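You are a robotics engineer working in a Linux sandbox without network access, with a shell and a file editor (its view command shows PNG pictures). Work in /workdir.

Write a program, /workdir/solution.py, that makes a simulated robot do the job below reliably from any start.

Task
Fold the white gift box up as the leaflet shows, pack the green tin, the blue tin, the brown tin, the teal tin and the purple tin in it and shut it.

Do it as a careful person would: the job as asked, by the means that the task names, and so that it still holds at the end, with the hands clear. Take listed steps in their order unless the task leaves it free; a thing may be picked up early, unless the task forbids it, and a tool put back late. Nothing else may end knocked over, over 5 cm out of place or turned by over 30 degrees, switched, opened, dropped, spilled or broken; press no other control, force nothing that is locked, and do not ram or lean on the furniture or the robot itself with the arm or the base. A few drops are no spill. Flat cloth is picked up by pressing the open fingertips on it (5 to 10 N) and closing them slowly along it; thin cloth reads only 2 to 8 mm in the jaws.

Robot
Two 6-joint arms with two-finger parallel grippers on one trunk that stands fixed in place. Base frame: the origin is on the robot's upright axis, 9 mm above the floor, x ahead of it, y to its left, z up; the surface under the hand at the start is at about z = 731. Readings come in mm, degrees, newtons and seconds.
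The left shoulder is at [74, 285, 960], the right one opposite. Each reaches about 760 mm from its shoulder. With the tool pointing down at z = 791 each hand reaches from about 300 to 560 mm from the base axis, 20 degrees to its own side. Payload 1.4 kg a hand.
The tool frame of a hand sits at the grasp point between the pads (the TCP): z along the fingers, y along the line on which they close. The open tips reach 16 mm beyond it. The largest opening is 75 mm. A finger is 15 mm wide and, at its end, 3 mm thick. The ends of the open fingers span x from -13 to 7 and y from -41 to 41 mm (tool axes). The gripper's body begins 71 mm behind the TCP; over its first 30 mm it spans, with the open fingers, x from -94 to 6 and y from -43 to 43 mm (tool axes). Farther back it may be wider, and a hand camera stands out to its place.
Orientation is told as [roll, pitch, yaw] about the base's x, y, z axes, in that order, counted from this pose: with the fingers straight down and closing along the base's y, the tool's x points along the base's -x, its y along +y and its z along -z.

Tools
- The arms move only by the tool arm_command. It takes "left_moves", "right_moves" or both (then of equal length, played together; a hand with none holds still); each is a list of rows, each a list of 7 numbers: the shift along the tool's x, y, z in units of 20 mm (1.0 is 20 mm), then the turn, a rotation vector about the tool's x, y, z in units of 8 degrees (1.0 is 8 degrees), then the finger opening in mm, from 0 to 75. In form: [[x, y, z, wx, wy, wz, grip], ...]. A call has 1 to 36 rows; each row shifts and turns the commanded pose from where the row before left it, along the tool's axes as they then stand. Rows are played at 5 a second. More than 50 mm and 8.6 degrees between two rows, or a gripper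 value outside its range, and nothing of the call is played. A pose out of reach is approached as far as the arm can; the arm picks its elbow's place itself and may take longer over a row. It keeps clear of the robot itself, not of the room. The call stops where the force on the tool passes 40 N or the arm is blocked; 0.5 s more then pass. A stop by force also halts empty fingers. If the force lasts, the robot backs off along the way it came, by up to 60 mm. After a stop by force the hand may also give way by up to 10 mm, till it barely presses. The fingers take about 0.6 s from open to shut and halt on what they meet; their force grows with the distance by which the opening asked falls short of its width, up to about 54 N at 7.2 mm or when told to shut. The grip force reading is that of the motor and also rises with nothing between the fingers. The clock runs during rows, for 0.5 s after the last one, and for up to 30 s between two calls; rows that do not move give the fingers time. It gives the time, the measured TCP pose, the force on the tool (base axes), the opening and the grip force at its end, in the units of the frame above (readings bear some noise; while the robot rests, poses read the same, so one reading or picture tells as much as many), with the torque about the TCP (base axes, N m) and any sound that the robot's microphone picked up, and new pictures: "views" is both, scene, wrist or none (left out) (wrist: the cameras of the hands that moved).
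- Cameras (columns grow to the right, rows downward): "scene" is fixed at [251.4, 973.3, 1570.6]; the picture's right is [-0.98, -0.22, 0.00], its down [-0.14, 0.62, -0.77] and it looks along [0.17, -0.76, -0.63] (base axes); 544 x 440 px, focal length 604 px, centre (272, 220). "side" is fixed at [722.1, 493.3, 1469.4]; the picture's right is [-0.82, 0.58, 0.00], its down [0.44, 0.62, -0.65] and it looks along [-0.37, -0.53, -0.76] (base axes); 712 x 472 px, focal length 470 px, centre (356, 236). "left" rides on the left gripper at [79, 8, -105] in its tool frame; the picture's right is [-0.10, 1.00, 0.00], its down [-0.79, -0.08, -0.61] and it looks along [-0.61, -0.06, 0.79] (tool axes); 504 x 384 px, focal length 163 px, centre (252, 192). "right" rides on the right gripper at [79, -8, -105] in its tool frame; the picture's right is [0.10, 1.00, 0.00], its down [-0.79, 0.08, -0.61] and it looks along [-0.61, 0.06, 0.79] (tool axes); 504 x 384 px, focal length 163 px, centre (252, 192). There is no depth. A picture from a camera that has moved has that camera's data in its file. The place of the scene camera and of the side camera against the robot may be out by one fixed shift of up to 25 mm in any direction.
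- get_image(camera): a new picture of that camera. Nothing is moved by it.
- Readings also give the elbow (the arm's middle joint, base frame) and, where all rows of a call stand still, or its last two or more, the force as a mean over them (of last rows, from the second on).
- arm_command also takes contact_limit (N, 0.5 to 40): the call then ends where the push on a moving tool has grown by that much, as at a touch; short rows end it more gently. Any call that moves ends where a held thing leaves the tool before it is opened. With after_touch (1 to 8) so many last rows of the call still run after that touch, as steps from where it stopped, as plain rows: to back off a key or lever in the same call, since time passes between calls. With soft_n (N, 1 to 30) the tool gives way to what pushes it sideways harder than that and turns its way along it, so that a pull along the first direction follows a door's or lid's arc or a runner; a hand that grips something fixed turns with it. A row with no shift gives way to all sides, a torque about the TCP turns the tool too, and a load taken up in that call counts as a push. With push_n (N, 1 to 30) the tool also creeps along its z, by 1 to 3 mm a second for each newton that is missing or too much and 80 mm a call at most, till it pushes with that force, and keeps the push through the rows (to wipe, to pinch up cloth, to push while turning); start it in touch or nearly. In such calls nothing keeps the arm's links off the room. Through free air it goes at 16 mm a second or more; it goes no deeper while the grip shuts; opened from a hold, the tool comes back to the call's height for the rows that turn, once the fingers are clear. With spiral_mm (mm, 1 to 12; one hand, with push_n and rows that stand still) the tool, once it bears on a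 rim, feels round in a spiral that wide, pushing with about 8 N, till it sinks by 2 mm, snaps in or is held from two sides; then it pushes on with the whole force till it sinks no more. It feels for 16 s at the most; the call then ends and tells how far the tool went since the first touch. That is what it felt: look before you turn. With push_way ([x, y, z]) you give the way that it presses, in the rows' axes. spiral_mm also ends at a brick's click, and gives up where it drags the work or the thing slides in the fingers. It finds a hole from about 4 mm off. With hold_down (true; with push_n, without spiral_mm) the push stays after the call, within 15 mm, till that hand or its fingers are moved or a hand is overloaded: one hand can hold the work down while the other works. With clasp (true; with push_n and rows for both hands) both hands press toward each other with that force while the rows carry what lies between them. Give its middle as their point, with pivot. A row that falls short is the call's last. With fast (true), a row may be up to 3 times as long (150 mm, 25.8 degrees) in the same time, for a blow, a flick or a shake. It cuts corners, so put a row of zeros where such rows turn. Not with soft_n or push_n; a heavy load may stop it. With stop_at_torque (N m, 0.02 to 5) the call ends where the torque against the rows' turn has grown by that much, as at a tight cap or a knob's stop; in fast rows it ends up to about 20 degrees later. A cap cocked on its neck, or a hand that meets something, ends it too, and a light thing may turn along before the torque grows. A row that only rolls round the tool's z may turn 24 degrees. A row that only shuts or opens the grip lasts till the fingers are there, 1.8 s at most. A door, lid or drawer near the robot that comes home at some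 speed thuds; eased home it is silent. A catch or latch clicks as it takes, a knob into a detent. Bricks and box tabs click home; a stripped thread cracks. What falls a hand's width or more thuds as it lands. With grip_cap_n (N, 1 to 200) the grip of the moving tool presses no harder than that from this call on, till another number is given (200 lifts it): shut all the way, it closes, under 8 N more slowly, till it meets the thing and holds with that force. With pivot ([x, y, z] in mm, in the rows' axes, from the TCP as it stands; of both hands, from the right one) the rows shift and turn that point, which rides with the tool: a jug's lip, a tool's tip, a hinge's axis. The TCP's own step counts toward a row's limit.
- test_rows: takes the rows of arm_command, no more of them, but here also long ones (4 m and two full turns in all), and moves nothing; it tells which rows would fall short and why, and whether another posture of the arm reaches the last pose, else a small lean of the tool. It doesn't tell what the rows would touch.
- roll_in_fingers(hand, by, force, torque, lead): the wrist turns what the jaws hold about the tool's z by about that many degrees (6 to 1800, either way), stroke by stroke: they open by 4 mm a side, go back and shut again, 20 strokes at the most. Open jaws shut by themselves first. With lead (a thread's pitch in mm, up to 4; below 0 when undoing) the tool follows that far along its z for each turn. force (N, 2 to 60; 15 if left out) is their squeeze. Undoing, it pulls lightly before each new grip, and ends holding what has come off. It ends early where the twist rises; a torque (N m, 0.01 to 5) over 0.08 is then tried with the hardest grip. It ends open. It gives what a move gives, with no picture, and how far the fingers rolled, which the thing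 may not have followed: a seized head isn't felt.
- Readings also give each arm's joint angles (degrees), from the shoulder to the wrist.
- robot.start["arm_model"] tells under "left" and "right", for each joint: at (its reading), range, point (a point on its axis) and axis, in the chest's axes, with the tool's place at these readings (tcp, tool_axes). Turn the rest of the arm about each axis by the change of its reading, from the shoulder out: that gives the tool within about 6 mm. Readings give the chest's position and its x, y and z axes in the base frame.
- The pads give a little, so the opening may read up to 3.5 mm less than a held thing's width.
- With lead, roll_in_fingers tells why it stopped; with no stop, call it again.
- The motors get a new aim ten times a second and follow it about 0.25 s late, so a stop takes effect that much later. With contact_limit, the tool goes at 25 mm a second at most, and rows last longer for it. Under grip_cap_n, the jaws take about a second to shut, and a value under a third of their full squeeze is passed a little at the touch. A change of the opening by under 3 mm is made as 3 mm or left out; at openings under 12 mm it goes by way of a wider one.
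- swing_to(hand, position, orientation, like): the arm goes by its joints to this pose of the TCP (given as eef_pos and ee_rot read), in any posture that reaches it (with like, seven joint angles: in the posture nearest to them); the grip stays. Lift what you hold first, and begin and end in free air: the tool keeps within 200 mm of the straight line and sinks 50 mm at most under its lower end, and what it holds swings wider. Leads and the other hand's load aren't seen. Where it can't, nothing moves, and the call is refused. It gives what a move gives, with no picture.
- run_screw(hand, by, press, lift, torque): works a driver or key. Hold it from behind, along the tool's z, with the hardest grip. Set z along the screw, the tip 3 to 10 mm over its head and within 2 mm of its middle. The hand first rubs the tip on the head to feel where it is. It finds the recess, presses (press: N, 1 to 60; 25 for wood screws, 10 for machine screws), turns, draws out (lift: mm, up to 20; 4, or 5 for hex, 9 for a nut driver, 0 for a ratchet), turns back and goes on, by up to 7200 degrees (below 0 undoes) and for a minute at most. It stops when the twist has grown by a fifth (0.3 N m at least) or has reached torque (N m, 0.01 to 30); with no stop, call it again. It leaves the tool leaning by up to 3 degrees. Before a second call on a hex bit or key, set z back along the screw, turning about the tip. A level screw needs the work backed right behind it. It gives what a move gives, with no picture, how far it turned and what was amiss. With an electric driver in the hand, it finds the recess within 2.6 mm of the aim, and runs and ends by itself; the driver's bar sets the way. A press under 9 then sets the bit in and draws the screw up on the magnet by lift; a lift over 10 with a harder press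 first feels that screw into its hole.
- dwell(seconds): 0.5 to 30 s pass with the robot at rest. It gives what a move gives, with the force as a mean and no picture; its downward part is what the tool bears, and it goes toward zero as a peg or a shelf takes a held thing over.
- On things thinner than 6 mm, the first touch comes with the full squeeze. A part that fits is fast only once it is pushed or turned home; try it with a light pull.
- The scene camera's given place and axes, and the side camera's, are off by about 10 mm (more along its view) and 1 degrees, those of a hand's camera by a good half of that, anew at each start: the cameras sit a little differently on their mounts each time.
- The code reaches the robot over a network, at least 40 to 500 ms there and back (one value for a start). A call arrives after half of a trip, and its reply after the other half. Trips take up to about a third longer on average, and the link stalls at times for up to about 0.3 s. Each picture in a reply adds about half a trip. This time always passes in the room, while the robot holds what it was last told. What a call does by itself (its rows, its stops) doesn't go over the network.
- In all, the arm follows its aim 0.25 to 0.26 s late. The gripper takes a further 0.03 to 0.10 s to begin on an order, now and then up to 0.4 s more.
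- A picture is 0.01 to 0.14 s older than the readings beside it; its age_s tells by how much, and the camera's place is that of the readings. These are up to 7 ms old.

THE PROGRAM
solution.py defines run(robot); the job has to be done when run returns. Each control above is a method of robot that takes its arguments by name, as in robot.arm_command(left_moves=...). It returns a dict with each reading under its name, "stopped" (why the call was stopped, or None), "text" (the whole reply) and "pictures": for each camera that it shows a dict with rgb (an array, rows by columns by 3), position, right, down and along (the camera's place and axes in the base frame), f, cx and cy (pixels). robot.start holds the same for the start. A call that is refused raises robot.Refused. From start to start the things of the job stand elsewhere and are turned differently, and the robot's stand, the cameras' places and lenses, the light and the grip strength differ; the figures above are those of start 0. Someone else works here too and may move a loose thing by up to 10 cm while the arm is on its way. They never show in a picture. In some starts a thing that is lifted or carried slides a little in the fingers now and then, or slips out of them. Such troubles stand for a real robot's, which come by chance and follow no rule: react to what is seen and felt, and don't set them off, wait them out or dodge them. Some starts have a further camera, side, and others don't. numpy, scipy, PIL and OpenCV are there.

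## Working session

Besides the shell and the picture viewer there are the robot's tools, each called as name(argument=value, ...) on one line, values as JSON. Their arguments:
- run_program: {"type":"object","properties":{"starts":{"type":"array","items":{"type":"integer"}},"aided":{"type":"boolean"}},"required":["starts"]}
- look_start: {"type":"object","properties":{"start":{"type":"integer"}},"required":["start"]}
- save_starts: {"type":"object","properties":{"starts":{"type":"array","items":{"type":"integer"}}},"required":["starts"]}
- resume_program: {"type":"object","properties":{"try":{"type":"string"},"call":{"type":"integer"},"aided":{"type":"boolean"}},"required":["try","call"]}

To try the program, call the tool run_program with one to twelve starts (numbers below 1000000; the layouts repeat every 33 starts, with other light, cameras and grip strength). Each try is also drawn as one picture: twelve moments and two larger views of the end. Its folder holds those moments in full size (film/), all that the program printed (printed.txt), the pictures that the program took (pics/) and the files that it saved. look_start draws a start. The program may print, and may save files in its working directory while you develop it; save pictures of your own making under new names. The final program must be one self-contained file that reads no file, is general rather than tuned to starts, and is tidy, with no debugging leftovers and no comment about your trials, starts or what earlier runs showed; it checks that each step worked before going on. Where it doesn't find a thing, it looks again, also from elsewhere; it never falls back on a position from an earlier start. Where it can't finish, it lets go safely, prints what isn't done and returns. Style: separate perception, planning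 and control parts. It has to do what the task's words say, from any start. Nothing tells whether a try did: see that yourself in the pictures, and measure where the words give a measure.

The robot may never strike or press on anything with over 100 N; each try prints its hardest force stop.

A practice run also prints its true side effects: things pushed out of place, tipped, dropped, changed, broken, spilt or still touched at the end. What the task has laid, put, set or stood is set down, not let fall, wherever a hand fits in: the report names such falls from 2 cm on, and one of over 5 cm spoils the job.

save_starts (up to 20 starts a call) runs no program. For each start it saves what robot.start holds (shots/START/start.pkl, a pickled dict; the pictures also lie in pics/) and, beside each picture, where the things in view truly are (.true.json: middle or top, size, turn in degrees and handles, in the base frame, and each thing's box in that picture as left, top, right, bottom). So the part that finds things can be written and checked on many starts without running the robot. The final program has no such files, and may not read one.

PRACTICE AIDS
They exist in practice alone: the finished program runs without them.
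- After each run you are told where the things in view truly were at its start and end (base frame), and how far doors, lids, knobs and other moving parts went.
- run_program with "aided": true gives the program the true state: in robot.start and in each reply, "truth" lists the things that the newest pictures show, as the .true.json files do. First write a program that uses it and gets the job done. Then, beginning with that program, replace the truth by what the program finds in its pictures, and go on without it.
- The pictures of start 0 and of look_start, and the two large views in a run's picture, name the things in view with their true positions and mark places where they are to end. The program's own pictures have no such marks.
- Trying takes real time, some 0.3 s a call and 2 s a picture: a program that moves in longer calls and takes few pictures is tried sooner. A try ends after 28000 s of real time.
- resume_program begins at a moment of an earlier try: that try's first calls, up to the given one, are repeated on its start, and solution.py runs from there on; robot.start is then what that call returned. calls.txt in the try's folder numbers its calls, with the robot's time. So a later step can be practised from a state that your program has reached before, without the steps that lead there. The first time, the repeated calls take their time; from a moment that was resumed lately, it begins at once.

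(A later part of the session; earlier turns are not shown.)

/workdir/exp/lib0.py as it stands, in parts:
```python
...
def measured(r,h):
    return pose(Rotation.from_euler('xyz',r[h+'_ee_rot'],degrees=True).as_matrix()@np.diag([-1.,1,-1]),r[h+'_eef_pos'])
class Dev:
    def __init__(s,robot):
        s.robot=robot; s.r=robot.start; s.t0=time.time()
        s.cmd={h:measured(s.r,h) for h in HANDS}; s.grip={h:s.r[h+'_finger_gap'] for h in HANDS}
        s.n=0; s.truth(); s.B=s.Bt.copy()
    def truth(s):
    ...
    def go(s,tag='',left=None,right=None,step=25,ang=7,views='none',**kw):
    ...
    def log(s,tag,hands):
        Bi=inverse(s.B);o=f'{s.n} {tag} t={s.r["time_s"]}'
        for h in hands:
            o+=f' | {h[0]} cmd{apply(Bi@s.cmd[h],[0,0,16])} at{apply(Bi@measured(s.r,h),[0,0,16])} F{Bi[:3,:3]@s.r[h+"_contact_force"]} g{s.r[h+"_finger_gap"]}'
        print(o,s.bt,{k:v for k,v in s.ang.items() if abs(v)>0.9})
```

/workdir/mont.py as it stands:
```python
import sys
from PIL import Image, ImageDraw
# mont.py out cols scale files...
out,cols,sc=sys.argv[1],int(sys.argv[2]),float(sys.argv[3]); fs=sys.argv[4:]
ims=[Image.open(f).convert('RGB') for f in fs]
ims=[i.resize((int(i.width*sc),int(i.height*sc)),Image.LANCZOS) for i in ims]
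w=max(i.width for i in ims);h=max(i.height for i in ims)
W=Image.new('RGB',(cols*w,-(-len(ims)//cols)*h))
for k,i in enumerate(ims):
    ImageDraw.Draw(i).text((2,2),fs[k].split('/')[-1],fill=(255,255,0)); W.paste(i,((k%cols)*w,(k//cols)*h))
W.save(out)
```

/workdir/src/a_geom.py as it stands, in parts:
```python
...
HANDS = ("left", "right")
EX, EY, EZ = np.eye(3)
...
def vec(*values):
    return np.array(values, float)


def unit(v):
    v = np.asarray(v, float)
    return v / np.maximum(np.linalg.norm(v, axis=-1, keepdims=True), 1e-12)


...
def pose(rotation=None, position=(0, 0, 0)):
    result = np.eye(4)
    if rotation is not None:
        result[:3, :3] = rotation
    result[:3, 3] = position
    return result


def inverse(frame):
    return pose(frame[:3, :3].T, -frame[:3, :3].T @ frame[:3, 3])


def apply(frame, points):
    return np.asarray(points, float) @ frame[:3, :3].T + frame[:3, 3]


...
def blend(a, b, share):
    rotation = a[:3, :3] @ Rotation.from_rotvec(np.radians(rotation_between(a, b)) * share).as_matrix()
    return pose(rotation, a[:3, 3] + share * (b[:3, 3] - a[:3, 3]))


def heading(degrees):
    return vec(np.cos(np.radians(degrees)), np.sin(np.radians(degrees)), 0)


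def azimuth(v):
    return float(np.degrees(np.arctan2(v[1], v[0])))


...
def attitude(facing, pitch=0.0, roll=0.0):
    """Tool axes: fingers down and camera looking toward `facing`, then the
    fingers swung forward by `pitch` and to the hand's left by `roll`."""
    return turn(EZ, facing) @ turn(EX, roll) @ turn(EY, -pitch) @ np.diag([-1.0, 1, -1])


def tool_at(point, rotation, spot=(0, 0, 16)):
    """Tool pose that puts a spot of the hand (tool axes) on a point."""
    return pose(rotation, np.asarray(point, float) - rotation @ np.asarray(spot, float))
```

run_program(starts=[0], aided=true)

```text
start 0: the program ran to its end; ended at 35 s after 22 calls; force stops 0; side effects: glass box is still touched; picture: runs/004_start0/film.png
truly, at the start (base frame, mm): white gift box middle [331.0, 12.0, 733.0], turned -9.0 degrees; tin middle [223.0, -230.0, 744.0], turned 140.0 degrees; white gift box inside top [331.0, 14.0, 734.0], turned -9.0 degrees; tin middle [330.0, -234.0, 744.0], turned 79.0 degrees; tin middle [407.0, -241.0, 744.0], turned -115.0 degrees; tin middle [578.0, -256.0, 744.0], turned -116.0 degrees; tin middle [471.0, -162.0, 744.0], turned -157.0 degrees; white gift box left side middle [219.0, 31.0, 733.0], turned to 0.0 degrees (shut 90.0, open 0.0); white gift box left back ear middle [239.0, 147.0, 733.0], turned to 0.0 degrees (shut 90.0, open 0.0); white gift box back wall middle [350.0, 129.0, 733.0], turned to -0.0 degrees (shut 90.0, open 0.0); white gift box left front ear middle [200.0, -88.0, 733.0], turned to 0.0 degrees (shut 90.0, open 0.0); white gift box front wall middle [312.0, -104.0, 733.0], turned to -0.0 degrees (shut 90.0, open 0.0); white gift box inner wall middle [304.0, -153.0, 733.0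], turned to 0.0 degrees (shut 90.0, open 0.0); white gift box wall top middle [308.0, -129.0, 733.0], turned to 0.0 degrees (shut 90.0, open 0.0); driftwood stick middle [239.0, -388.0, 740.0], turned -104.0 degrees; white gift box right side middle [443.0, -6.0, 733.0], turned to 0.0 degrees (shut 90.0, open 0.0)
truly, at the end (base frame, mm): white gift box middle [334.0, 9.0, 733.0], turned -9.0 degrees; tin middle [223.0, -230.0, 744.0], turned 140.0 degrees; white gift box inside top [334.0, 10.0, 734.0], turned -9.0 degrees; tin middle [330.0, -234.0, 744.0], turned 79.0 degrees; tin middle [407.0, -241.0, 744.0], turned -115.0 degrees; tin middle [578.0, -256.0, 744.0], turned -116.0 degrees; tin middle [471.0, -162.0, 744.0], turned -157.0 degrees; white gift box back wall middle [353.0, 126.0, 733.0], turned to 0.0 degrees (shut 90.0, open 0.0); white gift box right side middle [446.0, -9.0, 733.0], turned to 0.0 degrees (shut 90.0, open 0.0); white gift box right front ear middle [426.0, -128.0, 733.0], turned to 0.0 degrees (shut 90.0, open 0.0); white gift box left back ear middle [241.0, 143.0, 733.0], turned to 0.0 degrees (shut 90.0, open 0.0); white gift box front wall middle [315.0, -108.0, 733.0], turned to 0.0 degrees (shut 90.0, open 0.0); white gift box left side middle [222.0, 27.0, 733.0], turned to 0.0 degrees (shut 90.0, open 0.0); white gift box wall top middle [311.0, -133.0, 733.0], turned to -0.0 degrees (shut 90.0, open 0.0); white gift box right back ear middle [464.0, 107.0, 733.0], turned to 0.0 degrees (shut 90.0, open 0.0); white gift box inner wall middle [307.0, -157.0, 733.0], turned to -0.0 degrees (shut 90.0, open 0.0)
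truly, parts that move: white gift box left side turns from 90 (shut) to 0 (open) degrees: 0 at the start, 0 to 0 on the way, 0 at the end; white gift box left back ear turns from 90 (shut) to 0 (open) degrees: 0 at the start, 0 to 0 on the way, 0 at the end; white gift box back wall turns from 90 (shut) to 0 (open) degrees: -0 at the start, -0 to -0 on the way, 0 at the end; white gift box left front ear turns from 90 (shut) to 0 (open) degrees: 0 at the start, 0 to 0 on the way, 0 at the end; white gift box front wall turns from 90 (shut) to 0 (open) degrees: -0 at the start, -0 to -0 on the way, 0 at the end; white gift box inner wall turns from 90 (shut) to 0 (open) degrees: 0 at the start, 0 to 0 on the way, -0 at the end; white gift box wall top turns from 90 (shut) to 0 (open) degrees: 0 at the start, 0 to 0 on the way, -0 at the end; white gift box right side turns from 90 (shut) to 0 (open) degrees: 0 at the start, 0 to 0 on the way, 0 at the end
  36.1] F[-2.  -2.9  1. ] g75.0 ([331.0, 12.0, 733.0], -9.0, 0) {}
3 down t=7.3 | r cmd[108.7 -59.   -2.1] at[110.9 -58.9   1.2] F[-4.9 -6.1  1.3] g75.0 ([331.0, 12.0, 733.0], -9.0, 0) {}
4 in t=8.6 | r cmd[100.7 -59.   -0.1] at[107.  -58.8   2.1] F[2.4 1.5 1. ] g75.0 ([331.0, 12.0, 733.0], -9.0, 0) {}
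5 in t=9.6 | r cmd[ 94.7 -59.   -0.1] at[101.3 -58.5   2.2] F[3.4 2.5 0.1] g75.0 ([331.0, 12.0, 733.0], -9.0, 0) {}
6 in t=10.6 | r cmd[ 88.7 -59.   -0.1] at[ 96.3 -58.1   2.2] F[2.7 1.5 0.3] g75.0 ([332.0, 12.0, 733.0], -9.0, 0) {}
7 in t=11.6 | r cmd[ 84.7 -59.   -0.1] at[ 91.4 -58.5   2.1] F[ 1.1  2.2 -0.3] g75.0 ([332.0, 12.0, 733.0], -9.0, 0) {}
8 in t=12.4 | r cmd[ 84.7 -59.    1.9] at[ 89.1 -58.8   2.7] F[ 1.6  1.  -0.1] g75.0 ([332.0, 12.0, 733.0], -9.0, 0) {}
9 arc10 t=13.9 | r cmd[ 86.2 -59.   14.2] at[ 86.8 -62.1  10. ] F[ 1.1  1.4 -0.4] g75.0 ([332.0, 11.0, 733.0], -9.0, 0) {}
10 arc20 t=14.9 | r cmd[ 84.5 -59.   20.2] at[ 86.6 -61.5  16.5] F[0.9 1.8 0. ] g75.0 ([332.0, 11.0, 733.0], -9.0, 0) {}
11 arc30 t=15.9 | r cmd[ 81.9 -59.   25.9] at[ 85.3 -60.5  23.1] F[ 1.6  1.8 -0.7] g75.0 ([332.0, 11.0, 733.0], -9.0, 0) {}
12 arc40 t=17.0 | r cmd[ 78.3 -59.   31.1] at[ 80.5 -60.   28.5] F[ 1.7  1.4 -0.1] g75.0 ([332.0, 11.0, 733.0], -9.0, 0) {}
13 arc50 t=18.0 | r cmd[ 73.8 -59.   35.5] at[ 77.2 -60.1  33.1] F[ 1.2  1.8 -0.9] g75.0 ([332.0, 11.0, 733.0], -9.0, 0) {}
14 arc60 t=19.0 | r cmd[ 68.7 -59.   39.1] at[ 70.5 -60.9  36.3] F[ 0.1 -2.5 -1.1] g75.0 ([332.0, 11.0, 733.0], -9.0, 0) {}
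15 arc70 t=20.1 | r cmd[ 63.  -59.   41.7] at[ 66.9 -62.6  36.6] F[ 2.   1.1 -1.6] g74.9 ([332.0, 11.0, 733.0], -9.0, 0) {}
16 arc80 t=21.1 | r cmd[ 57.  -59.   43.4] at[ 62.8 -65.2  37.5] F[ 2.7 -0.1 -2.9] g74.9 ([332.0, 11.0, 733.0], -9.0, 0) {}
17 arc90 t=22.1 | r cmd[ 50.7 -59.   43.9] at[ 62.5 -65.6  37.7] F[ 5.3 -0.6 -2.1] g74.7 ([332.0, 11.0, 733.0], -9.0, 0) {}
18 x120 t=24.0 | r cmd[ 82.7 -59.   31.9] at[ 83.3 -59.5  34.6] F[-4.4 -4.6  0.9] g75.0 ([333.0, 10.0, 733.0], -9.0, 0) {}
19 x70 t=26.5 | r cmd[ 32.7 -59.   31.9] at[ 44.5 -63.7  24.7] F[ 4.2  1.2 -1.6] g74.9 ([333.0, 10.0, 733.0], -9.0, 0) {}
20 x120 t=29.0 | r cmd[ 82.7 -59.   31.9] at[ 81.1 -60.2  33. ] F[-2.5 -2.7  0. ] g75.0 ([333.0, 10.0, 733.0], -9.0, 0) {}
21 x55 t=31.9 | r cmd[ 17.7 -59.   31.9] at[ 43.6 -66.   25.4] F[ 8.2  0.5 -3. ] g75.0 ([334.0, 9.0, 733.0], -9.0, 0) {}
22 x120 t=34.8 | r cmd[ 82.7 -59.   31.9] at[ 83.  -60.9  33.6] F[-0.3 -0.7  0.2] g75.0 ([334.0, 9.0, 733.0], -9.0, 0) {}
```

```bash
cd /workdir; head -3 runs/004_start0/printed.txt; ls runs/004_start0/pics/*.png | tr '\n' ' '; cd runs/004_start0/pics; python3 /workdir/mont.py /workdir/v/m.png 3 1.0 $(ls *.png | sed -n '8,12p;15p')
```

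```text
1 pre t=3.0 | l cmd[-20.  70.  60.] at[-19.3  68.7  61.9] F[-2.   0.2  2.4] g75.0 | r cmd[ 108.7 -129.    93.9] at[ 110.  -129.8   94.9] F[-3.3 -2.8 -0.2] g75.0 ([331.0, 12.0, 733.0], -9.0, 0) {}
2 pre t=5.4 | l cmd[-20.  70. -20.] at[-20.2  68.2   5. ] F[-7.9  5.7 26.3] g75.0 | r cmd[108.7 -59.   33.9] at[110.3 -61.1  36.1] F[-2.  -2.9  1. ] g75.0 ([331.0, 12.0, 733.0], -9.0, 0) {}
3 down t=7.3 | r cmd[108.7 -59.   -2.1] at[110.9 -58.9   1.2] F[-4.9 -6.1  1.3] g75.0 ([331.0, 12.0, 733.0], -9.0, 0) {}
runs/004_start0/pics/000_left.png runs/004_start0/pics/000_right.png runs/004_start0/pics/000_scene.png runs/004_start0/pics/000_side.png runs/004_start0/pics/001_left.png runs/004_start0/pics/001_right.png runs/004_start0/pics/001_scene.png runs/004_start0/pics/002_left.png runs/004_start0/pics/002_right.png runs/004_start0/pics/002_scene.png runs/004_start0/pics/003_right.png runs/004_start0/pics/009_right.png runs/004_start0/pics/012_right.png runs/004_start0/pics/016_right.png runs/004_start0/pics/020_right.png runs/004_start0/pics/021_right.png runs/004_start0/pics/021_scene.png runs/004_start0/pics/022_right.png runs/004_start0/pics/022_scene.png runs/004_start0/pics/023_right.png runs/004_start0/pics/023_scene.png runs/004_start0/pics/024_right.png runs/004_start0/pics/024_scene.png runs/004_start0/pics/025_right.png runs/004_start0/pics/025_scene.png 
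```

View /workdir/v/m.png

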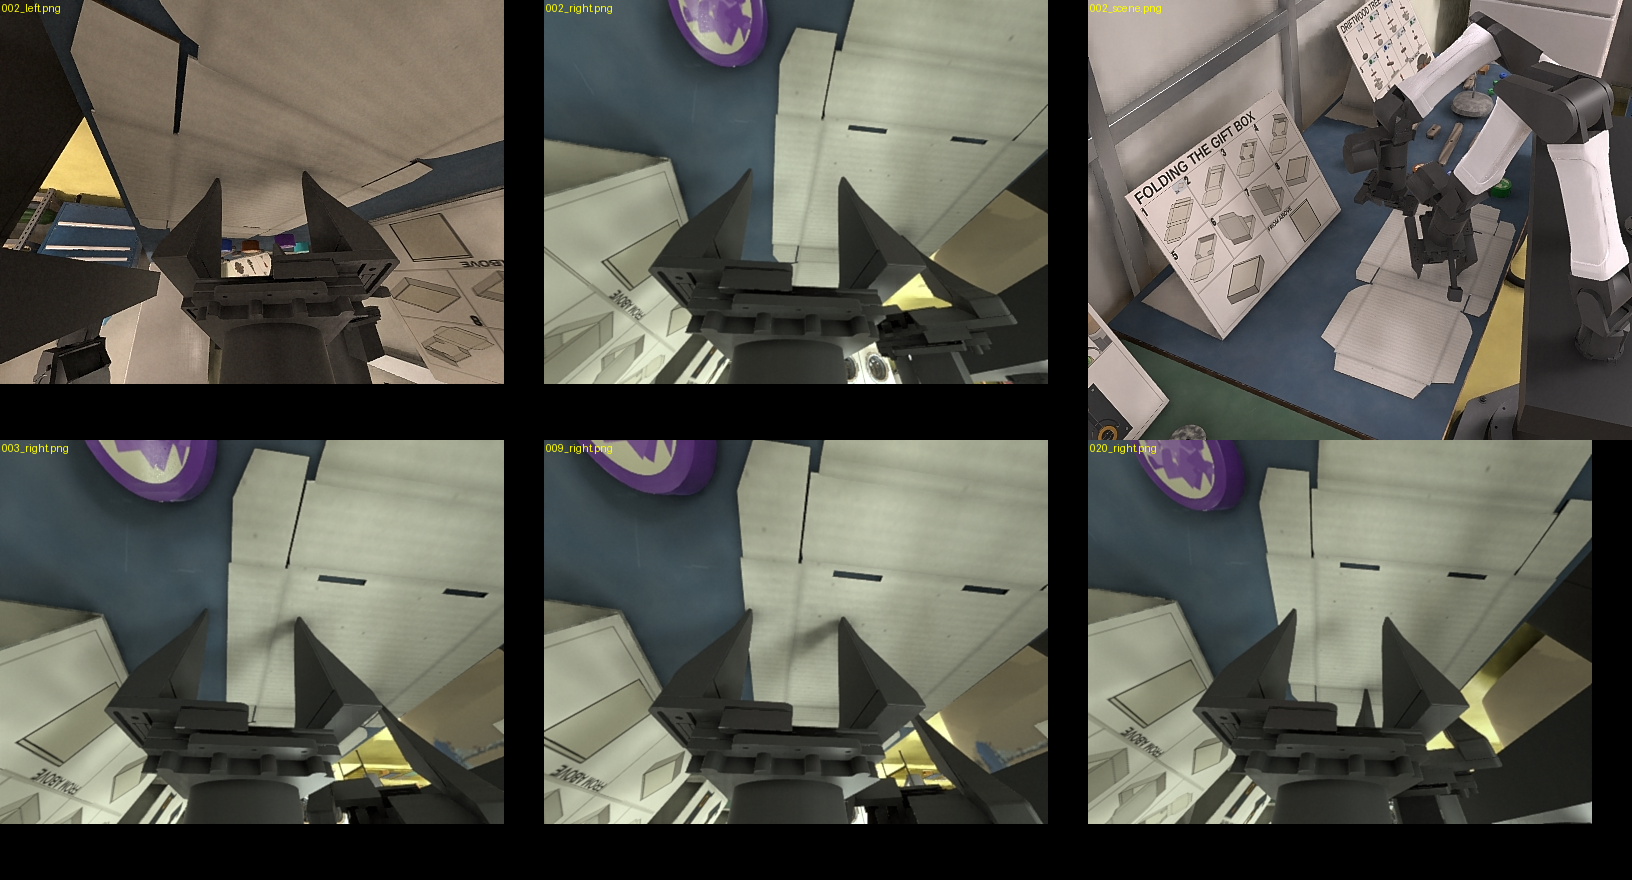

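```bash
cd /workdir; sed -i 's/apply(Bi@s.cmd\[h\],\[0,0,16\])/apply(Bi@s.cmd[h],s.sp[h])/; s/apply(Bi@measured(s.r,h),\[0,0,16\])/apply(Bi@measured(s.r,h),s.sp[h])/; s/s.n=0; s.truth()/s.sp={h:(0,0,16) for h in HANDS}; s.n=0; s.truth()/' exp/lib0.py
cat > exp/tail.py <<'E'
_run=run
def run(robot):
    try: _run(robot)
    except Exception:
        import traceback; print(traceback.format_exc())
    print(' '*3100+'.')
E
cat > exp/e1.py <<'E'
def run(robot):
    d=Dev(robot)
    Rl=attitude(-50,38)
    Rr=attitude(90,10,8)
    sp=d.sp['right']=(6,-37.5,16)
    d.go('pre',left=(tool_at([-30,70,60],Rl),75),right=(tool_at([146,-130,90],Rr,sp),75))
    d.go('pre',left=tool_at([-30,70,-10],Rl),right=tool_at([146,-60,30],Rr,sp),step=12)
    d.go('down',right=tool_at([146,-60,-16],Rr,sp),views='wrist',step=6)
    for x in (132,122,116,110): d.go('in',right=tool_at([x,-60,-14],Rr,sp),step=4)
    d.go('in',right=tool_at([110,-60,-6],Rr,sp),step=4,views='wrist')
    for a in range(10,100,10):
        r=32
        d.go(f'arc{a}',right=tool_at([81+r*np.cos(np.radians(a)),-60,-2+r*np.sin(np.radians(a))],Rr,sp),step=4,views='wrist' if a%30==0 else 'none')
    for x in (125,65,125,50,125):
        d.go(f'x{x}',right=tool_at([x,-60,24],Rr,sp),step=6,views='both')
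E
cat src/a_geom.py exp/lib0.py exp/e1.py exp/tail.py > solution.py
```

```text
(no output)
```

run_program(starts=[0], aided=true)

```text
start 0: the program ran to its end; ended at 38 s after 22 calls; force stops 0; side effects: glass box is still touched; picture: runs/005_start0/film.png
truly, at the start (base frame, mm): white gift box middle [331.0, 12.0, 733.0], turned -9.0 degrees; tin middle [223.0, -230.0, 744.0], turned 140.0 degrees; white gift box inside top [331.0, 14.0, 734.0], turned -9.0 degrees; tin middle [330.0, -234.0, 744.0], turned 79.0 degrees; tin middle [407.0, -241.0, 744.0], turned -115.0 degrees; tin middle [578.0, -256.0, 744.0], turned -116.0 degrees; tin middle [471.0, -162.0, 744.0], turned -157.0 degrees; white gift box left side middle [219.0, 31.0, 733.0], turned to 0.0 degrees (shut 90.0, open 0.0); white gift box left back ear middle [239.0, 147.0, 733.0], turned to 0.0 degrees (shut 90.0, open 0.0); white gift box back wall middle [350.0, 129.0, 733.0], turned to -0.0 degrees (shut 90.0, open 0.0); white gift box left front ear middle [200.0, -88.0, 733.0], turned to 0.0 degrees (shut 90.0, open 0.0); white gift box front wall middle [312.0, -104.0, 733.0], turned to -0.0 degrees (shut 90.0, open 0.0); white gift box inner wall middle [304.0, -153.0, 733.0], turned to 0.0 degrees (shut 90.0, open 0.0); white gift box wall top middle [308.0, -129.0, 733.0], turned to 0.0 degrees (shut 90.0, open 0.0); driftwood stick middle [239.0, -388.0, 740.0], turned -104.0 degrees; white gift box right side middle [443.0, -6.0, 733.0], turned to 0.0 degrees (shut 90.0, open 0.0)
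truly, at the end (base frame, mm): white gift box middle [339.0, 0.0, 733.0], turned -9.0 degrees; tin middle [223.0, -230.0, 744.0], turned 140.0 degrees; white gift box inside top [339.0, 2.0, 734.0], turned -9.0 degrees; tin middle [330.0, -234.0, 744.0], turned 79.0 degrees; tin middle [407.0, -241.0, 744.0], turned -115.0 degrees; tin middle [578.0, -256.0, 744.0], turned -116.0 degrees; tin middle [471.0, -162.0, 744.0], turned -157.0 degrees; white gift box back wall middle [357.0, 117.0, 733.0], turned to 0.0 degrees (shut 90.0, open 0.0); white gift box right side middle [450.0, -18.0, 733.0], turned to -0.0 degrees (shut 90.0, open 0.0); white gift box left back ear middle [246.0, 134.0, 733.0], turned to 0.0 degrees (shut 90.0, open 0.0); white gift box right front ear middle [431.0, -137.0, 733.0], turned to 0.0 degrees (shut 90.0, open 0.0); white gift box left side middle [227.0, 18.0, 733.0], turned to 0.0 degrees (shut 90.0, open 0.0); white gift box front wall middle [320.0, -117.0, 733.0], turned to 0.0 degrees (shut 90.0, open 0.0); white gift box wall top middle [316.0, -141.0, 733.0], turned to -0.0 degrees (shut 90.0, open 0.0); white gift box right back ear middle [469.0, 98.0, 733.0], turned to 0.0 degrees (shut 90.0, open 0.0); white gift box lid middle [375.0, 228.0, 733.0], turned to -0.0 degrees (shut 90.0, open 0.0)
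truly, parts that move: white gift box left side turns from 90 (shut) to 0 (open) degrees: 0 at the start, 0 to 0 on the way, 0 at the end; white gift box left back ear turns from 90 (shut) to 0 (open) degrees: 0 at the start, 0 to 0 on the way, 0 at the end; white gift box back wall turns from 90 (shut) to 0 (open) degrees: -0 at the start, -0 to -0 on the way, 0 at the end; white gift box left front ear turns from 90 (shut) to 0 (open) degrees: 0 at the start, 0 to 0 on the way, -0 at the end; white gift box front wall turns from 90 (shut) to 0 (open) degrees: -0 at the start, -0 to -0 on the way, 0 at the end; white gift box inner wall turns from 90 (shut) to 0 (open) degrees: 0 at the start, 0 to 0 on the way, -0 at the end; white gift box wall top turns from 90 (shut) to 0 (open) degrees: 0 at the start, 0 to 0 on the way, -0 at the end; white gift box right side turns from 90 (shut) to 0 (open) degrees: 0 at the start, 0 to 0 on the way, -0 at the end
                                                                                                                                                                                                                                                                                                                                                                                                                                                                                                                                                                                                                                                                                                                                                                                                                                                                                                                                                                                                                                                                                                                                                                                                                                                                                                                                                                                                                                                                                    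                                                                                                                                                                                                                                                                                                                                                                                                                                                                                                                                                                                                                                                                                                                                                                                                                                                                                                                                                                                                                                                                                                              .
```

```bash
cd /workdir; cat > last.sh <<'E'
ls -d /workdir/runs/* | sort | tail -${1:-1}
E
chmod +x last.sh; R=$(./last.sh); head -n -1 $R/printed.txt; cd $R/pics; python3 /workdir/mont.py /workdir/v/m.png 4 0.8 $(ls *right.png | sed -n '3,10p')
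```

```text
1 pre t=3.0 | l cmd[-30.  70.  60.] at[-29.8  68.7  61.9] F[-0.1 -0.5  2. ] g75.0 | r cmd[ 146. -130.   90.] at[ 147.6 -131.1   91.4] F[-4.  -2.6 -0.8] g75.0 ([331.0, 12.0, 733.0], -9.0, 0) {}
2 pre t=5.2 | l cmd[-30.  70. -10.] at[-21.2  59.4   7.5] F[-5.4  4.  14.2] g74.9 | r cmd[146. -60.  30.] at[145.9 -62.5  32.4] F[-6.1 -6.1  0. ] g75.0 ([338.0, 2.0, 733.0], -9.0, 0) {}
3 down t=7.6 | r cmd[146. -60. -16.] at[148.3 -59.6  -4.1] F[2.8 3.1 3.7] g74.9 ([338.0, 1.0, 733.0], -9.0, 0) {}
4 in t=9.1 | r cmd[132. -60. -14.] at[146.3 -59.4  -2.6] F[4.4 1.4 1.2] g74.9 ([338.0, 1.0, 733.0], -9.0, 0) {}
5 in t=10.5 | r cmd[122. -60. -14.] at[140.5 -57.9  -1.8] F[5.8 3.2 2.3] g74.9 ([338.0, 1.0, 733.0], -9.0, 0) {}
6 in t=11.5 | r cmd[116. -60. -14.] at[136.1 -57.   -1.5] F[3.1 0.2 2.6] g74.9 ([338.0, 1.0, 733.0], -9.0, 0) {}
7 in t=12.5 | r cmd[110. -60. -14.] at[129.9 -55.7  -1.5] F[3.1 0.4 2.1] g74.9 ([338.0, 1.0, 733.0], -9.0, 0) {}
8 in t=13.5 | r cmd[110. -60.  -6.] at[120.2 -56.8  -1.6] F[ 2.7  2.9 -1. ] g75.0 ([338.0, 1.0, 733.0], -9.0, 0) {}
9 arc10 t=14.8 | r cmd[112.5 -60.    3.6] at[112.3 -63.7  -0.7] F[-0.6 -0.5 -1.6] g75.0 ([338.0, 1.0, 733.0], -9.0, 0) {}
10 arc20 t=15.8 | r cmd[111.1 -60.    8.9] at[112.3 -64.3   5.8] F[ 2.2  2.1 -1.8] g75.0 ([338.0, 1.0, 733.0], -9.0, 0) {}
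11 arc30 t=16.8 | r cmd[108.7 -60.   14. ] at[111.1 -61.9  12.6] F[ 1.6  2.2 -0.9] g75.0 ([338.0, 1.0, 733.0], -9.0, 0) {}
12 arc40 t=17.9 | r cmd[105.5 -60.   18.6] at[107.6 -62.   16.1] F[2.1 1.5 0. ] g75.0 ([338.0, 1.0, 733.0], -9.0, 0) {}
13 arc50 t=18.9 | r cmd[101.6 -60.   22.5] at[104.2 -62.3  21. ] F[ 1.1  0.6 -1.2] g75.0 ([338.0, 1.0, 733.0], -9.0, 0) {}
14 arc60 t=19.9 | r cmd[ 97.  -60.   25.7] at[ 99.7 -60.4  24.4] F[ 3.3  3.7 -2.1] g75.0 ([338.0, 1.0, 733.0], -9.0, 0) {}
15 arc70 t=20.9 | r cmd[ 91.9 -60.   28.1] at[ 93.6 -62.1  26.9] F[1.8 0.4 0. ] g75.0 ([338.0, 1.0, 733.0], -9.0, 0) {}
16 arc80 t=21.9 | r cmd[ 86.6 -60.   29.5] at[ 86.2 -62.1  28.1] F[ 2.4  1.5 -0.7] g75.0 ([338.0, 0.0, 733.0], -9.0, 0) {}
17 arc90 t=22.9 | r cmd[ 81. -60.  30.] at[ 81.5 -61.4  29.6] F[1.2 1.  0.2] g75.0 ([338.0, 0.0, 733.0], -9.0, 0) {}
18 x125 t=25.2 | r cmd[125. -60.  24.] at[125.  -61.4  26.2] F[-3.4 -1.7  0.3] g75.0 ([338.0, 0.0, 733.0], -9.0, 0) {}
19 x65 t=28.1 | r cmd[ 65. -60.  24.] at[ 66.6 -60.8  22.7] F[ 3.4  2.3 -0.7] g75.0 ([338.0, 0.0, 733.0], -9.0, 0) {}
20 x125 t=31.0 | r cmd[125. -60.  24.] at[124.9 -60.8  25.5] F[-3.1 -1.5  0.2] g75.0 ([338.0, 0.0, 733.0], -9.0, 0) {}
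21 x50 t=34.3 | r cmd[ 50. -60.  24.] at[ 54.7 -65.4  21. ] F[ 3.3  0.9 -1.2] g74.9 ([338.0, 0.0, 733.0], -9.0, 0) {}
22 x125 t=37.6 | r cmd[125. -60.  24.] at[125.5 -60.   25. ] F[-3.2 -1.9  0.4] g75.0 ([339.0, 0.0, 733.0], -9.0, 0) {}
```

View /workdir/v/m.png

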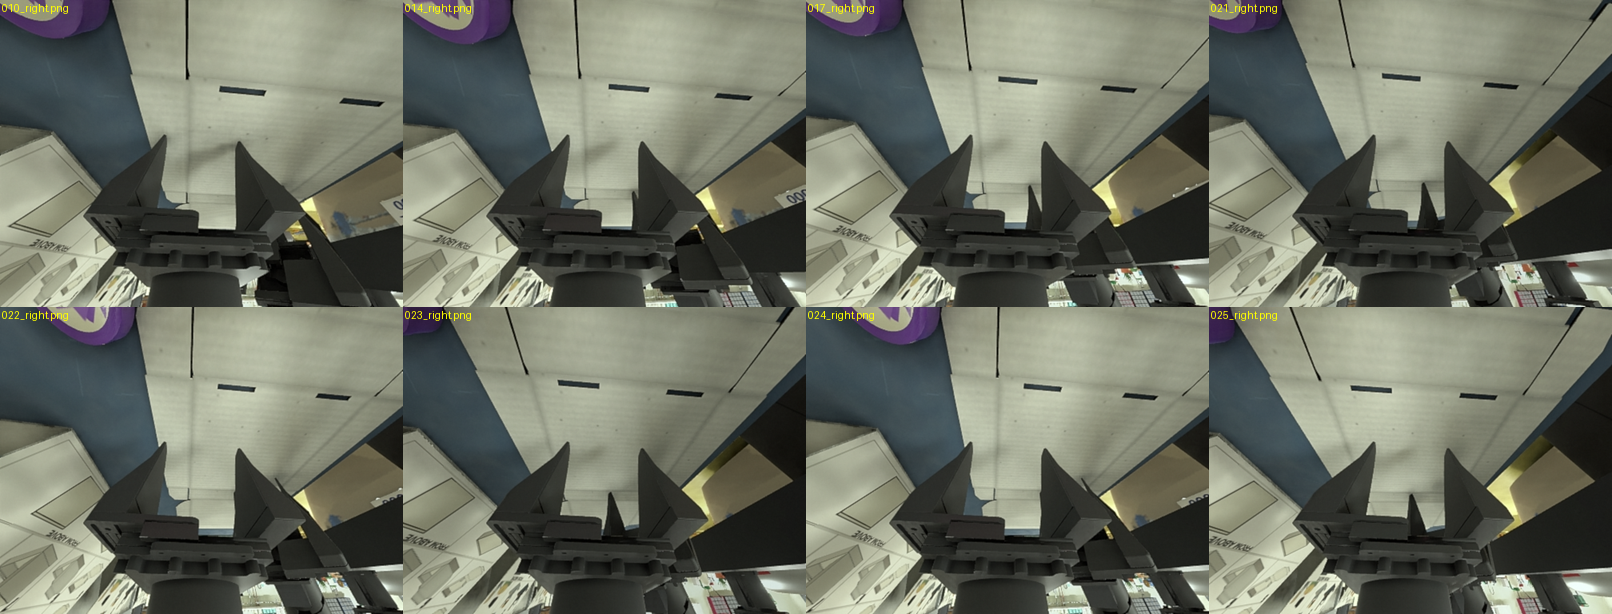

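```bash
cd /workdir; python3 - <<'E'
import pickle,numpy as np
exec(open('src/a_geom.py').read());exec(open('exp/lib0.py').read())
for s in range(0,32,3):
    d=pickle.load(open(f'shots/{s}/start.pkl','rb'))
    o=[]
    for h in HANDS:
        p=d['pictures'][h];C=inverse(measured(d,h))@pose(np.c_[p['right'],p['down'],p['along']],p['position'])
        o+=[C[:3,3],np.round(C[:3,2]*100),p['f'],p['rgb'].shape[:2],d[h+'_eef_pos']]
    print(s,*o,d['chest position'],d['pictures']['scene']['f'])
E
cat > src/b_arm.py <<'E'

# ---------------------------------------------------------------------------
# Robot model
# ---------------------------------------------------------------------------

FINGER_END = 16.0
OPEN = 75.0


def finger_spot(side, gap, x=1.0, z=FINGER_END):
    """A point on the pad of the finger on the tool's +y (1) or -y (-1) side."""
    return vec(x, side * gap / 2, z)


class ArmModel:
    """Closed-form kinematics and a hull of spheres for one arm."""

    JOINTS = [0, 1, 3, 4, 5, 6]
    FINGER_HULL = np.array([
        (1, 1, 10, 5), (0, 2, 1, 7), (-1, 3, -12, 8), (-15, 3, -12, 7), (-1, 6, -27, 9),
        (-16, 6, -27, 9), (-30, 5, -27, 8), (-3, 9, -44, 12), (-24, 9, -44, 12), (-46, 8, -44, 11),
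        (-4, 11, -60, 14), (-30, 11, -60, 14), (-55, 11, -58, 13), (-76, 10, -58, 12)], float)
    BODY_HULL = np.array(
        [(x, y, -76, 19) for x in (-12, -45, -78) for y in (-30, 0, 30)]
        + [(-44, 0, z, 32) for z in (-100, -125, -150, -175)] + [(-82, 0, -98, 18)], float)

    def __init__(self, name, start):
        model = start["arm_model"][name]
        at = np.array(model["at"])[self.JOINTS]
        points = np.array(model["point"])[self.JOINTS] + start["chest position"]
        axes = np.array(model["axis"])[self.JOINTS]
        tool = pose(Rotation.from_matrix(np.array(model["tool_axes"]).T).as_matrix(),
                    np.add(model["tcp"], start["chest position"]))
        self.limits = np.array(model["range"])[self.JOINTS]
        self.mirror = np.sign(axes[0, 2])
        self.base = vec(*points[0, :2], points[1, 2])
        out = heading(self.mirror * at[0])
        forearm = points[3] - points[2]
        wrist = points[5] + axes[5] * ((points[4] - points[5]) @ axes[5])
        self.shoulder = (points[1] - self.base) @ out
        self.upper = np.linalg.norm(points[2] - points[1])
        self.fore = np.linalg.norm(forearm)
        self.crank = at[1] + at[2] - np.degrees(np.arctan2(forearm @ out, forearm[2]))
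        self.link = np.linalg.norm(wrist - points[3])
        self.wrist = apply(inverse(tool), wrist)
        self.camera = inverse(tool_reading(start, name)) @ camera_pose(start["pictures"][name])

    @staticmethod
    def _pitched(out, degrees):
        a = np.radians(degrees)[..., None]
        return np.sin(a) * out + np.cos(a) * EZ

    def _plane(self, q1):
        a = np.radians(self.mirror * q1)
        return (np.stack([np.cos(a), np.sin(a), 0 * a], -1), np.stack([-np.sin(a), np.cos(a), 0 * a], -1))

    def chain(self, q):
        """Tool pose, and a point on and the direction of each joint's axis."""
        q = np.asarray(q, float)
        out, across = self._plane(q[..., 0])
        pitch = q[..., 1:4].sum(-1)
        shoulder = self.base + self.shoulder * out
        elbow = shoulder + self.upper * self._pitched(out, q[..., 1])
        knuckle = elbow + self.fore * self._pitched(out, q[..., 1] + q[..., 2] - self.crank)
        along, back = self._pitched(out, pitch), self._pitched(out, pitch + 90)
        wrist = knuckle + self.link * along
        swing = np.radians(self.mirror * (q[..., 4] - 90))[..., None]
        spin = np.radians(self.mirror * q[..., 5])[..., None]
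        z = np.cos(swing) * along - np.sin(swing) * across
        x = np.cos(spin) * back + np.sin(spin) * np.cross(z, back)
        tool = np.zeros(q.shape[:-1] + (4, 4))
        tool[..., :3, :3] = np.stack([x, np.cross(z, x), z], -1)
        tool[..., :3, 3] = wrist - tool[..., :3, :3] @ self.wrist
        tool[..., 3, 3] = 1
        points = np.stack([self.base + 0 * out, shoulder, elbow, knuckle, wrist, wrist], -2)
        axes = np.stack([self.mirror * EZ + 0 * out, across, across, across, self.mirror * back, self.mirror * z], -2)
        return tool, points, axes

    def solve(self, tool):
        """Joint angles for tool poses, and how far (mm or degrees) they stay within reach."""
        wrist = tool[..., :3, 3] + tool[..., :3, :3] @ self.wrist - self.base
        q1 = self.mirror * np.degrees(np.arctan2(wrist[..., 1], wrist[..., 0]))
        out, across = self._plane(q1)
        x, z = tool[..., :3, 0], tool[..., :3, 2]
        q5 = 90 - self.mirror * np.degrees(np.arcsin(np.clip((z * across).sum(-1), -1, 1)))
        pitch = np.degrees(np.arctan2((z * out).sum(-1), z[..., 2])) % 360
        back = self._pitched(out, pitch + 90)
        q6 = self.mirror * np.degrees(np.arctan2((x * np.cross(z, back)).sum(-1), (x * back).sum(-1)))
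        knuckle = wrist - self.link * self._pitched(out, pitch) - self.shoulder * out
        span = np.linalg.norm(knuckle, axis=-1)
        bend = np.arccos(np.clip((span ** 2 - self.upper ** 2 - self.fore ** 2) / (2 * self.upper * self.fore), -1, 1))
        q2 = np.degrees(np.arctan2((knuckle * out).sum(-1), knuckle[..., 2])
                        - np.arctan2(self.fore * np.sin(bend), self.upper + self.fore * np.cos(bend)))
        q3 = np.degrees(bend) + self.crank
        q = np.stack([q1, q2, q3, pitch - q2 - q3, q5, q6], -1)
        margin = np.minimum(q - self.limits[:, 0], self.limits[:, 1] - q).min(-1)
        return q, np.minimum(margin, self.upper + self.fore - span)

    def hand_hull(self, gap):
        """Spheres (x, y, z, radius) in tool axes: fingers, body and camera."""
        finger = self.FINGER_HULL + (0, gap / 2, 0, 0)
        lens = self.camera[:3, 3] - 12 * self.camera[:3, 2]
        rod = [(x, lens[1] / 2, lens[2], 9) for x in np.arange(-5, lens[0] - 15, 17)]
        return np.vstack([finger, finger * (1, -1, 1, 1), self.BODY_HULL, rod, [(*lens, 19)]])

    def hull(self, tool, gap):
        """Centres and radii of spheres around the hand (first) and the arm."""
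        hand = self.hand_hull(gap)
        _, points, axes = self.chain(self.solve(tool)[0])
        shoulder, elbow, knuckle, wrist = (points[..., i, :] for i in (1, 2, 3, 4))
        lift = np.cross(unit(knuckle - elbow), axes[..., 1, :])
        arm = [(wrist - 62 * axes[..., 4, :], 36), ((wrist + knuckle) / 2 - 25 * axes[..., 4, :], 34),
               (knuckle, 42), (elbow, 48), (elbow + 50 * lift, 42)]
        arm += [(knuckle + t * (elbow + 58 * lift - knuckle), 34) for t in (0.17, 0.34, 0.5, 0.67, 0.84)]
        arm += [(shoulder + t * (elbow - shoulder), 42) for t in (0.2, 0.4, 0.6, 0.8)]
        centres = np.einsum("...ij,kj->...ki", tool[..., :3, :3], hand[:, :3]) + tool[..., None, :3, 3]
        return (np.concatenate([centres, np.stack([c for c, _ in arm], -2)], -2),
                np.r_[hand[:, 3], [r for _, r in arm]])


def tool_reading(reply, name):
    rotation = Rotation.from_euler("xyz", reply[name + "_ee_rot"], degrees=True).as_matrix()
    return pose(rotation @ np.diag([-1.0, 1, -1]), reply[name + "_eef_pos"])


def camera_pose(picture):
    axes = np.column_stack([picture["right"], picture["down"], picture["along"]])
    return pose(Rotation.from_matrix(axes).as_matrix(), picture["position"])

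E
python3 - <<'E'
import pickle,numpy as np
exec(open('src/a_geom.py').read());exec(open('src/b_arm.py').read());exec(open('exp/lib0.py').read())
for s in (0,7,8):
    d=pickle.load(open(f'shots/{s}/start.pkl','rb'))
    for h in HANDS:
        a=ArmModel(h,d);T=tool_reading(d,h);q,m=a.solve(T)
        print(q,m,d[h+'_joint angles'],a.chain(q)[0][:3,3]-T[:3,3],a.wrist,vec(a.shoulder,a.upper,a.fore,a.crank,a.link),a.hull(T,75)[0].shape)
E
```

```text
0 [  78.7    7.6 -104.6] [-61.  -6.  79.] 162.8 (384, 504) [272.7, 22.5, 943.5] [  79.4   -7.8 -104.1] [-61.   6.  79.] 162.8 (384, 504) [295.5, -260.5, 967.2] [-0.0, -0.2, 960.0] 604.4
3 [  78.5    7.8 -104.7] [-61.  -6.  79.] 162.8 (384, 504) [305.5, 131.2, 1008.3] [  79.3   -8.3 -104. ] [-61.   6.  79.] 162.8 (384, 504) [346.1, -188.6, 956.7] [-0.1, -0.0, 959.9] 536.3
6 [  78.6    7.9 -104.2] [-61.  -6.  79.] 162.8 (384, 504) [291.0, 162.6, 1022.8] [  79.4   -8.  -103.7] [-61.   6.  79.] 162.8 (384, 504) [266.4, -58.8, 955.4] [-0.0, 0.3, 960.0] 491.0
9 [  78.5    7.9 -104.4] [-61.  -6.  79.] 162.8 (384, 504) [309.1, 126.8, 957.1] [  79.2   -8.3 -104. ] [-61.   6.  79.] 162.8 (384, 504) [309.9, -124.7, 991.5] [0.1, 0.1, 960.0] 604.4
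12 [  78.5    8.1 -104.7] [-61.  -6.  79.] 162.8 (384, 504) [317.4, 100.5, 948.0] [  79.4   -8.2 -103.9] [-61.   6.  79.] 162.8 (384, 504) [299.4, -145.9, 1005.5] [0.0, -0.1, 960.1] 604.4
15 [  78.7    7.8 -104.7] [-61.  -6.  79.] 162.8 (384, 504) [322.5, 91.8, 959.2] [  79.1   -7.9 -103.7] [-61.   6.  79.] 162.8 (384, 504) [342.7, -195.5, 959.0] [-0.0, -0.0, 959.9] 428.1
18 [  78.8    7.8 -104.7] [-61.  -6.  79.] 162.8 (384, 504) [367.5, 257.4, 954.0] [  79.4   -8.1 -103.7] [-61.   6.  79.] 162.8 (384, 504) [261.7, -74.4, 1011.0] [-0.0, 0.0, 959.9] 517.3
21 [  78.5    7.7 -104.8] [-61.  -6.  79.] 162.8 (384, 504) [271.5, 25.2, 951.0] [  79.2   -8.  -104.2] [-61.   6.  79.] 162.8 (384, 504) [295.2, -346.1, 986.5] [0.0, -0.0, 960.0] 604.4
24 [  78.7    7.9 -104.8] [-61.  -6.  79.] 162.8 (384, 504) [313.1, 116.2, 947.0] [  79.4   -7.8 -104.1] [-61.   6.  79.] 162.8 (384, 504) [309.4, -124.1, 946.6] [0.1, -0.1, 960.0] 604.4
27 [  78.4    7.9 -104.7] [-61.  -6.  79.] 162.8 (384, 504) [283.3, 177.2, 1005.2] [  79.5   -7.9 -103.9] [-61.   6.  79.] 162.8 (384, 504) [279.7, -435.1, 956.5] [0.0, 0.2, 960.1] 476.1
30 [  78.8    7.9 -104.8] [-61.  -6.  79.] 162.8 (384, 504) [354.8, 171.6, 957.1] [  79.3   -7.8 -104.1] [-61.   6.  79.] 162.8 (384, 504) [304.7, -129.7, 956.6] [0.1, 0.1, 960.0] 526.9
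[47.3 23.6 84.2 72.  90.2 47. ] 16.029792347812403 [47.4, 23.6, 0.0, 84.2, 71.9, 90.2, 47.1] [ 0. -0.  0.] [ -44.1   -0.  -166.3] [ 20.  264.1 252.2  13.8  74.1] (62, 3)
[  7.9   2.5 105.   72.7  89.8   8. ] 15.319004987138854 [8.0, 2.5, 0.0, 105.0, 72.7, 89.8, 8.0] [ 0. -0. -0.] [ -44.1    0.  -166.3] [ 20.  264.1 252.2  13.7  74. ] (62, 3)
[ 5.1 -1.  99.4 81.5 90.2  5.1] 6.453527229578199 [5.1, -1.1, 0.0, 99.4, 81.5, 90.2, 5.0] [-0.  0.  0.] [ -44.    -0.  -166.3] [ 20.  264.  252.2  13.8  74. ] (62, 3)
[49.1 26.9 76.  77.  89.7 48.8] 10.973498999561073 [49.1, 26.9, 0.0, 76.0, 77.0, 89.7, 48.8] [0. 0. 0.] [ -43.9   -0.1 -166.3] [ 20.  264.  252.3  13.8  74.1] (62, 3)
[48.8 26.4 79.7 73.7 90.2 48.6] 14.3413357138691 [48.8, 26.4, 0.0, 79.6, 73.7, 90.1, 48.7] [-0.  0. -0.] [ -44.1   -0.  -166.4] [ 20.  264.  252.3  13.8  74. ] (62, 3)
[ -1.5  -8.2 102.1  86.3  89.7  -2. ] 1.7005489855692986 [-1.5, -8.2, 0.0, 102.1, 86.3, 89.7, -2.1] [-0.  0.  0.] [ -44.     0.  -166.3] [ 20.  264.  252.2  13.8  73.9] (62, 3)
```

```bash
cd /workdir; cat > exp/e2.py <<'E'
import pickle
def run(robot):
    d=Dev(robot); d.B=np.eye(4)
    M={h:ArmModel(h,robot.start) for h in HANDS}
    rng=np.random.default_rng(int(d.Bt[0,3]))
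    z0=d.Bt[2,3]
    park={'left':tool_at([270,400,930],attitude(0)),'right':tool_at([270,-400,930],attitude(0))}
    data=[]
    d.go('park',**park,step=40)
    tins=np.array([t['centre'] for t in d.r['truth'] if t['name']=='tin'])
    def ok(h,T):
        q,m=M[h].solve(T); c,r=M[h].hull(T,75)
        return m>8 and (c[:,2]-r).min()>z0+16 and (c[:,0]+r).max()<d.Bt[0,3]+185 and (c[:50,0]-r[:50]).min()>150 and (np.linalg.norm(c[:,None]-tins,axis=-1)-r[:,None]).min()>45
    for h in HANDS:
        for k in range(20):
            for it in range(5000):
                p=apply(d.Bt,[rng.uniform(-130,130),rng.uniform(-160,330 if h=='left' else 150),rng.uniform(20,130)])
                T=tool_at(p,attitude(azimuth(p-M[h].base)+rng.uniform(-100,100),rng.uniform(-25,30),rng.uniform(-35,35)))
                if ok(h,T) and all(ok(h,blend(d.cmd[h],T,t)) for t in np.linspace(.1,1,10)): break
            else: continue
            d.go('c',**{h:(T,[75,75,30,0][k%4])},step=40,ang=8.4)
            d.go('c',**{h:T},views='wrist')
            data.append(dict(hand=h,cmd=T,reply=dict(d.r),B=d.Bt))
        d.go('park',**{h:[pose(None,[0,0,50])@d.cmd[h],park[h]]},step=40,ang=8.4)
    pickle.dump(dict(start=dict(robot.start),data=data),open('cal.pkl','wb'))
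E
cat src/a_geom.py src/b_arm.py exp/lib0.py exp/e2.py exp/tail.py > solution.py
```

```text
(no output)
```

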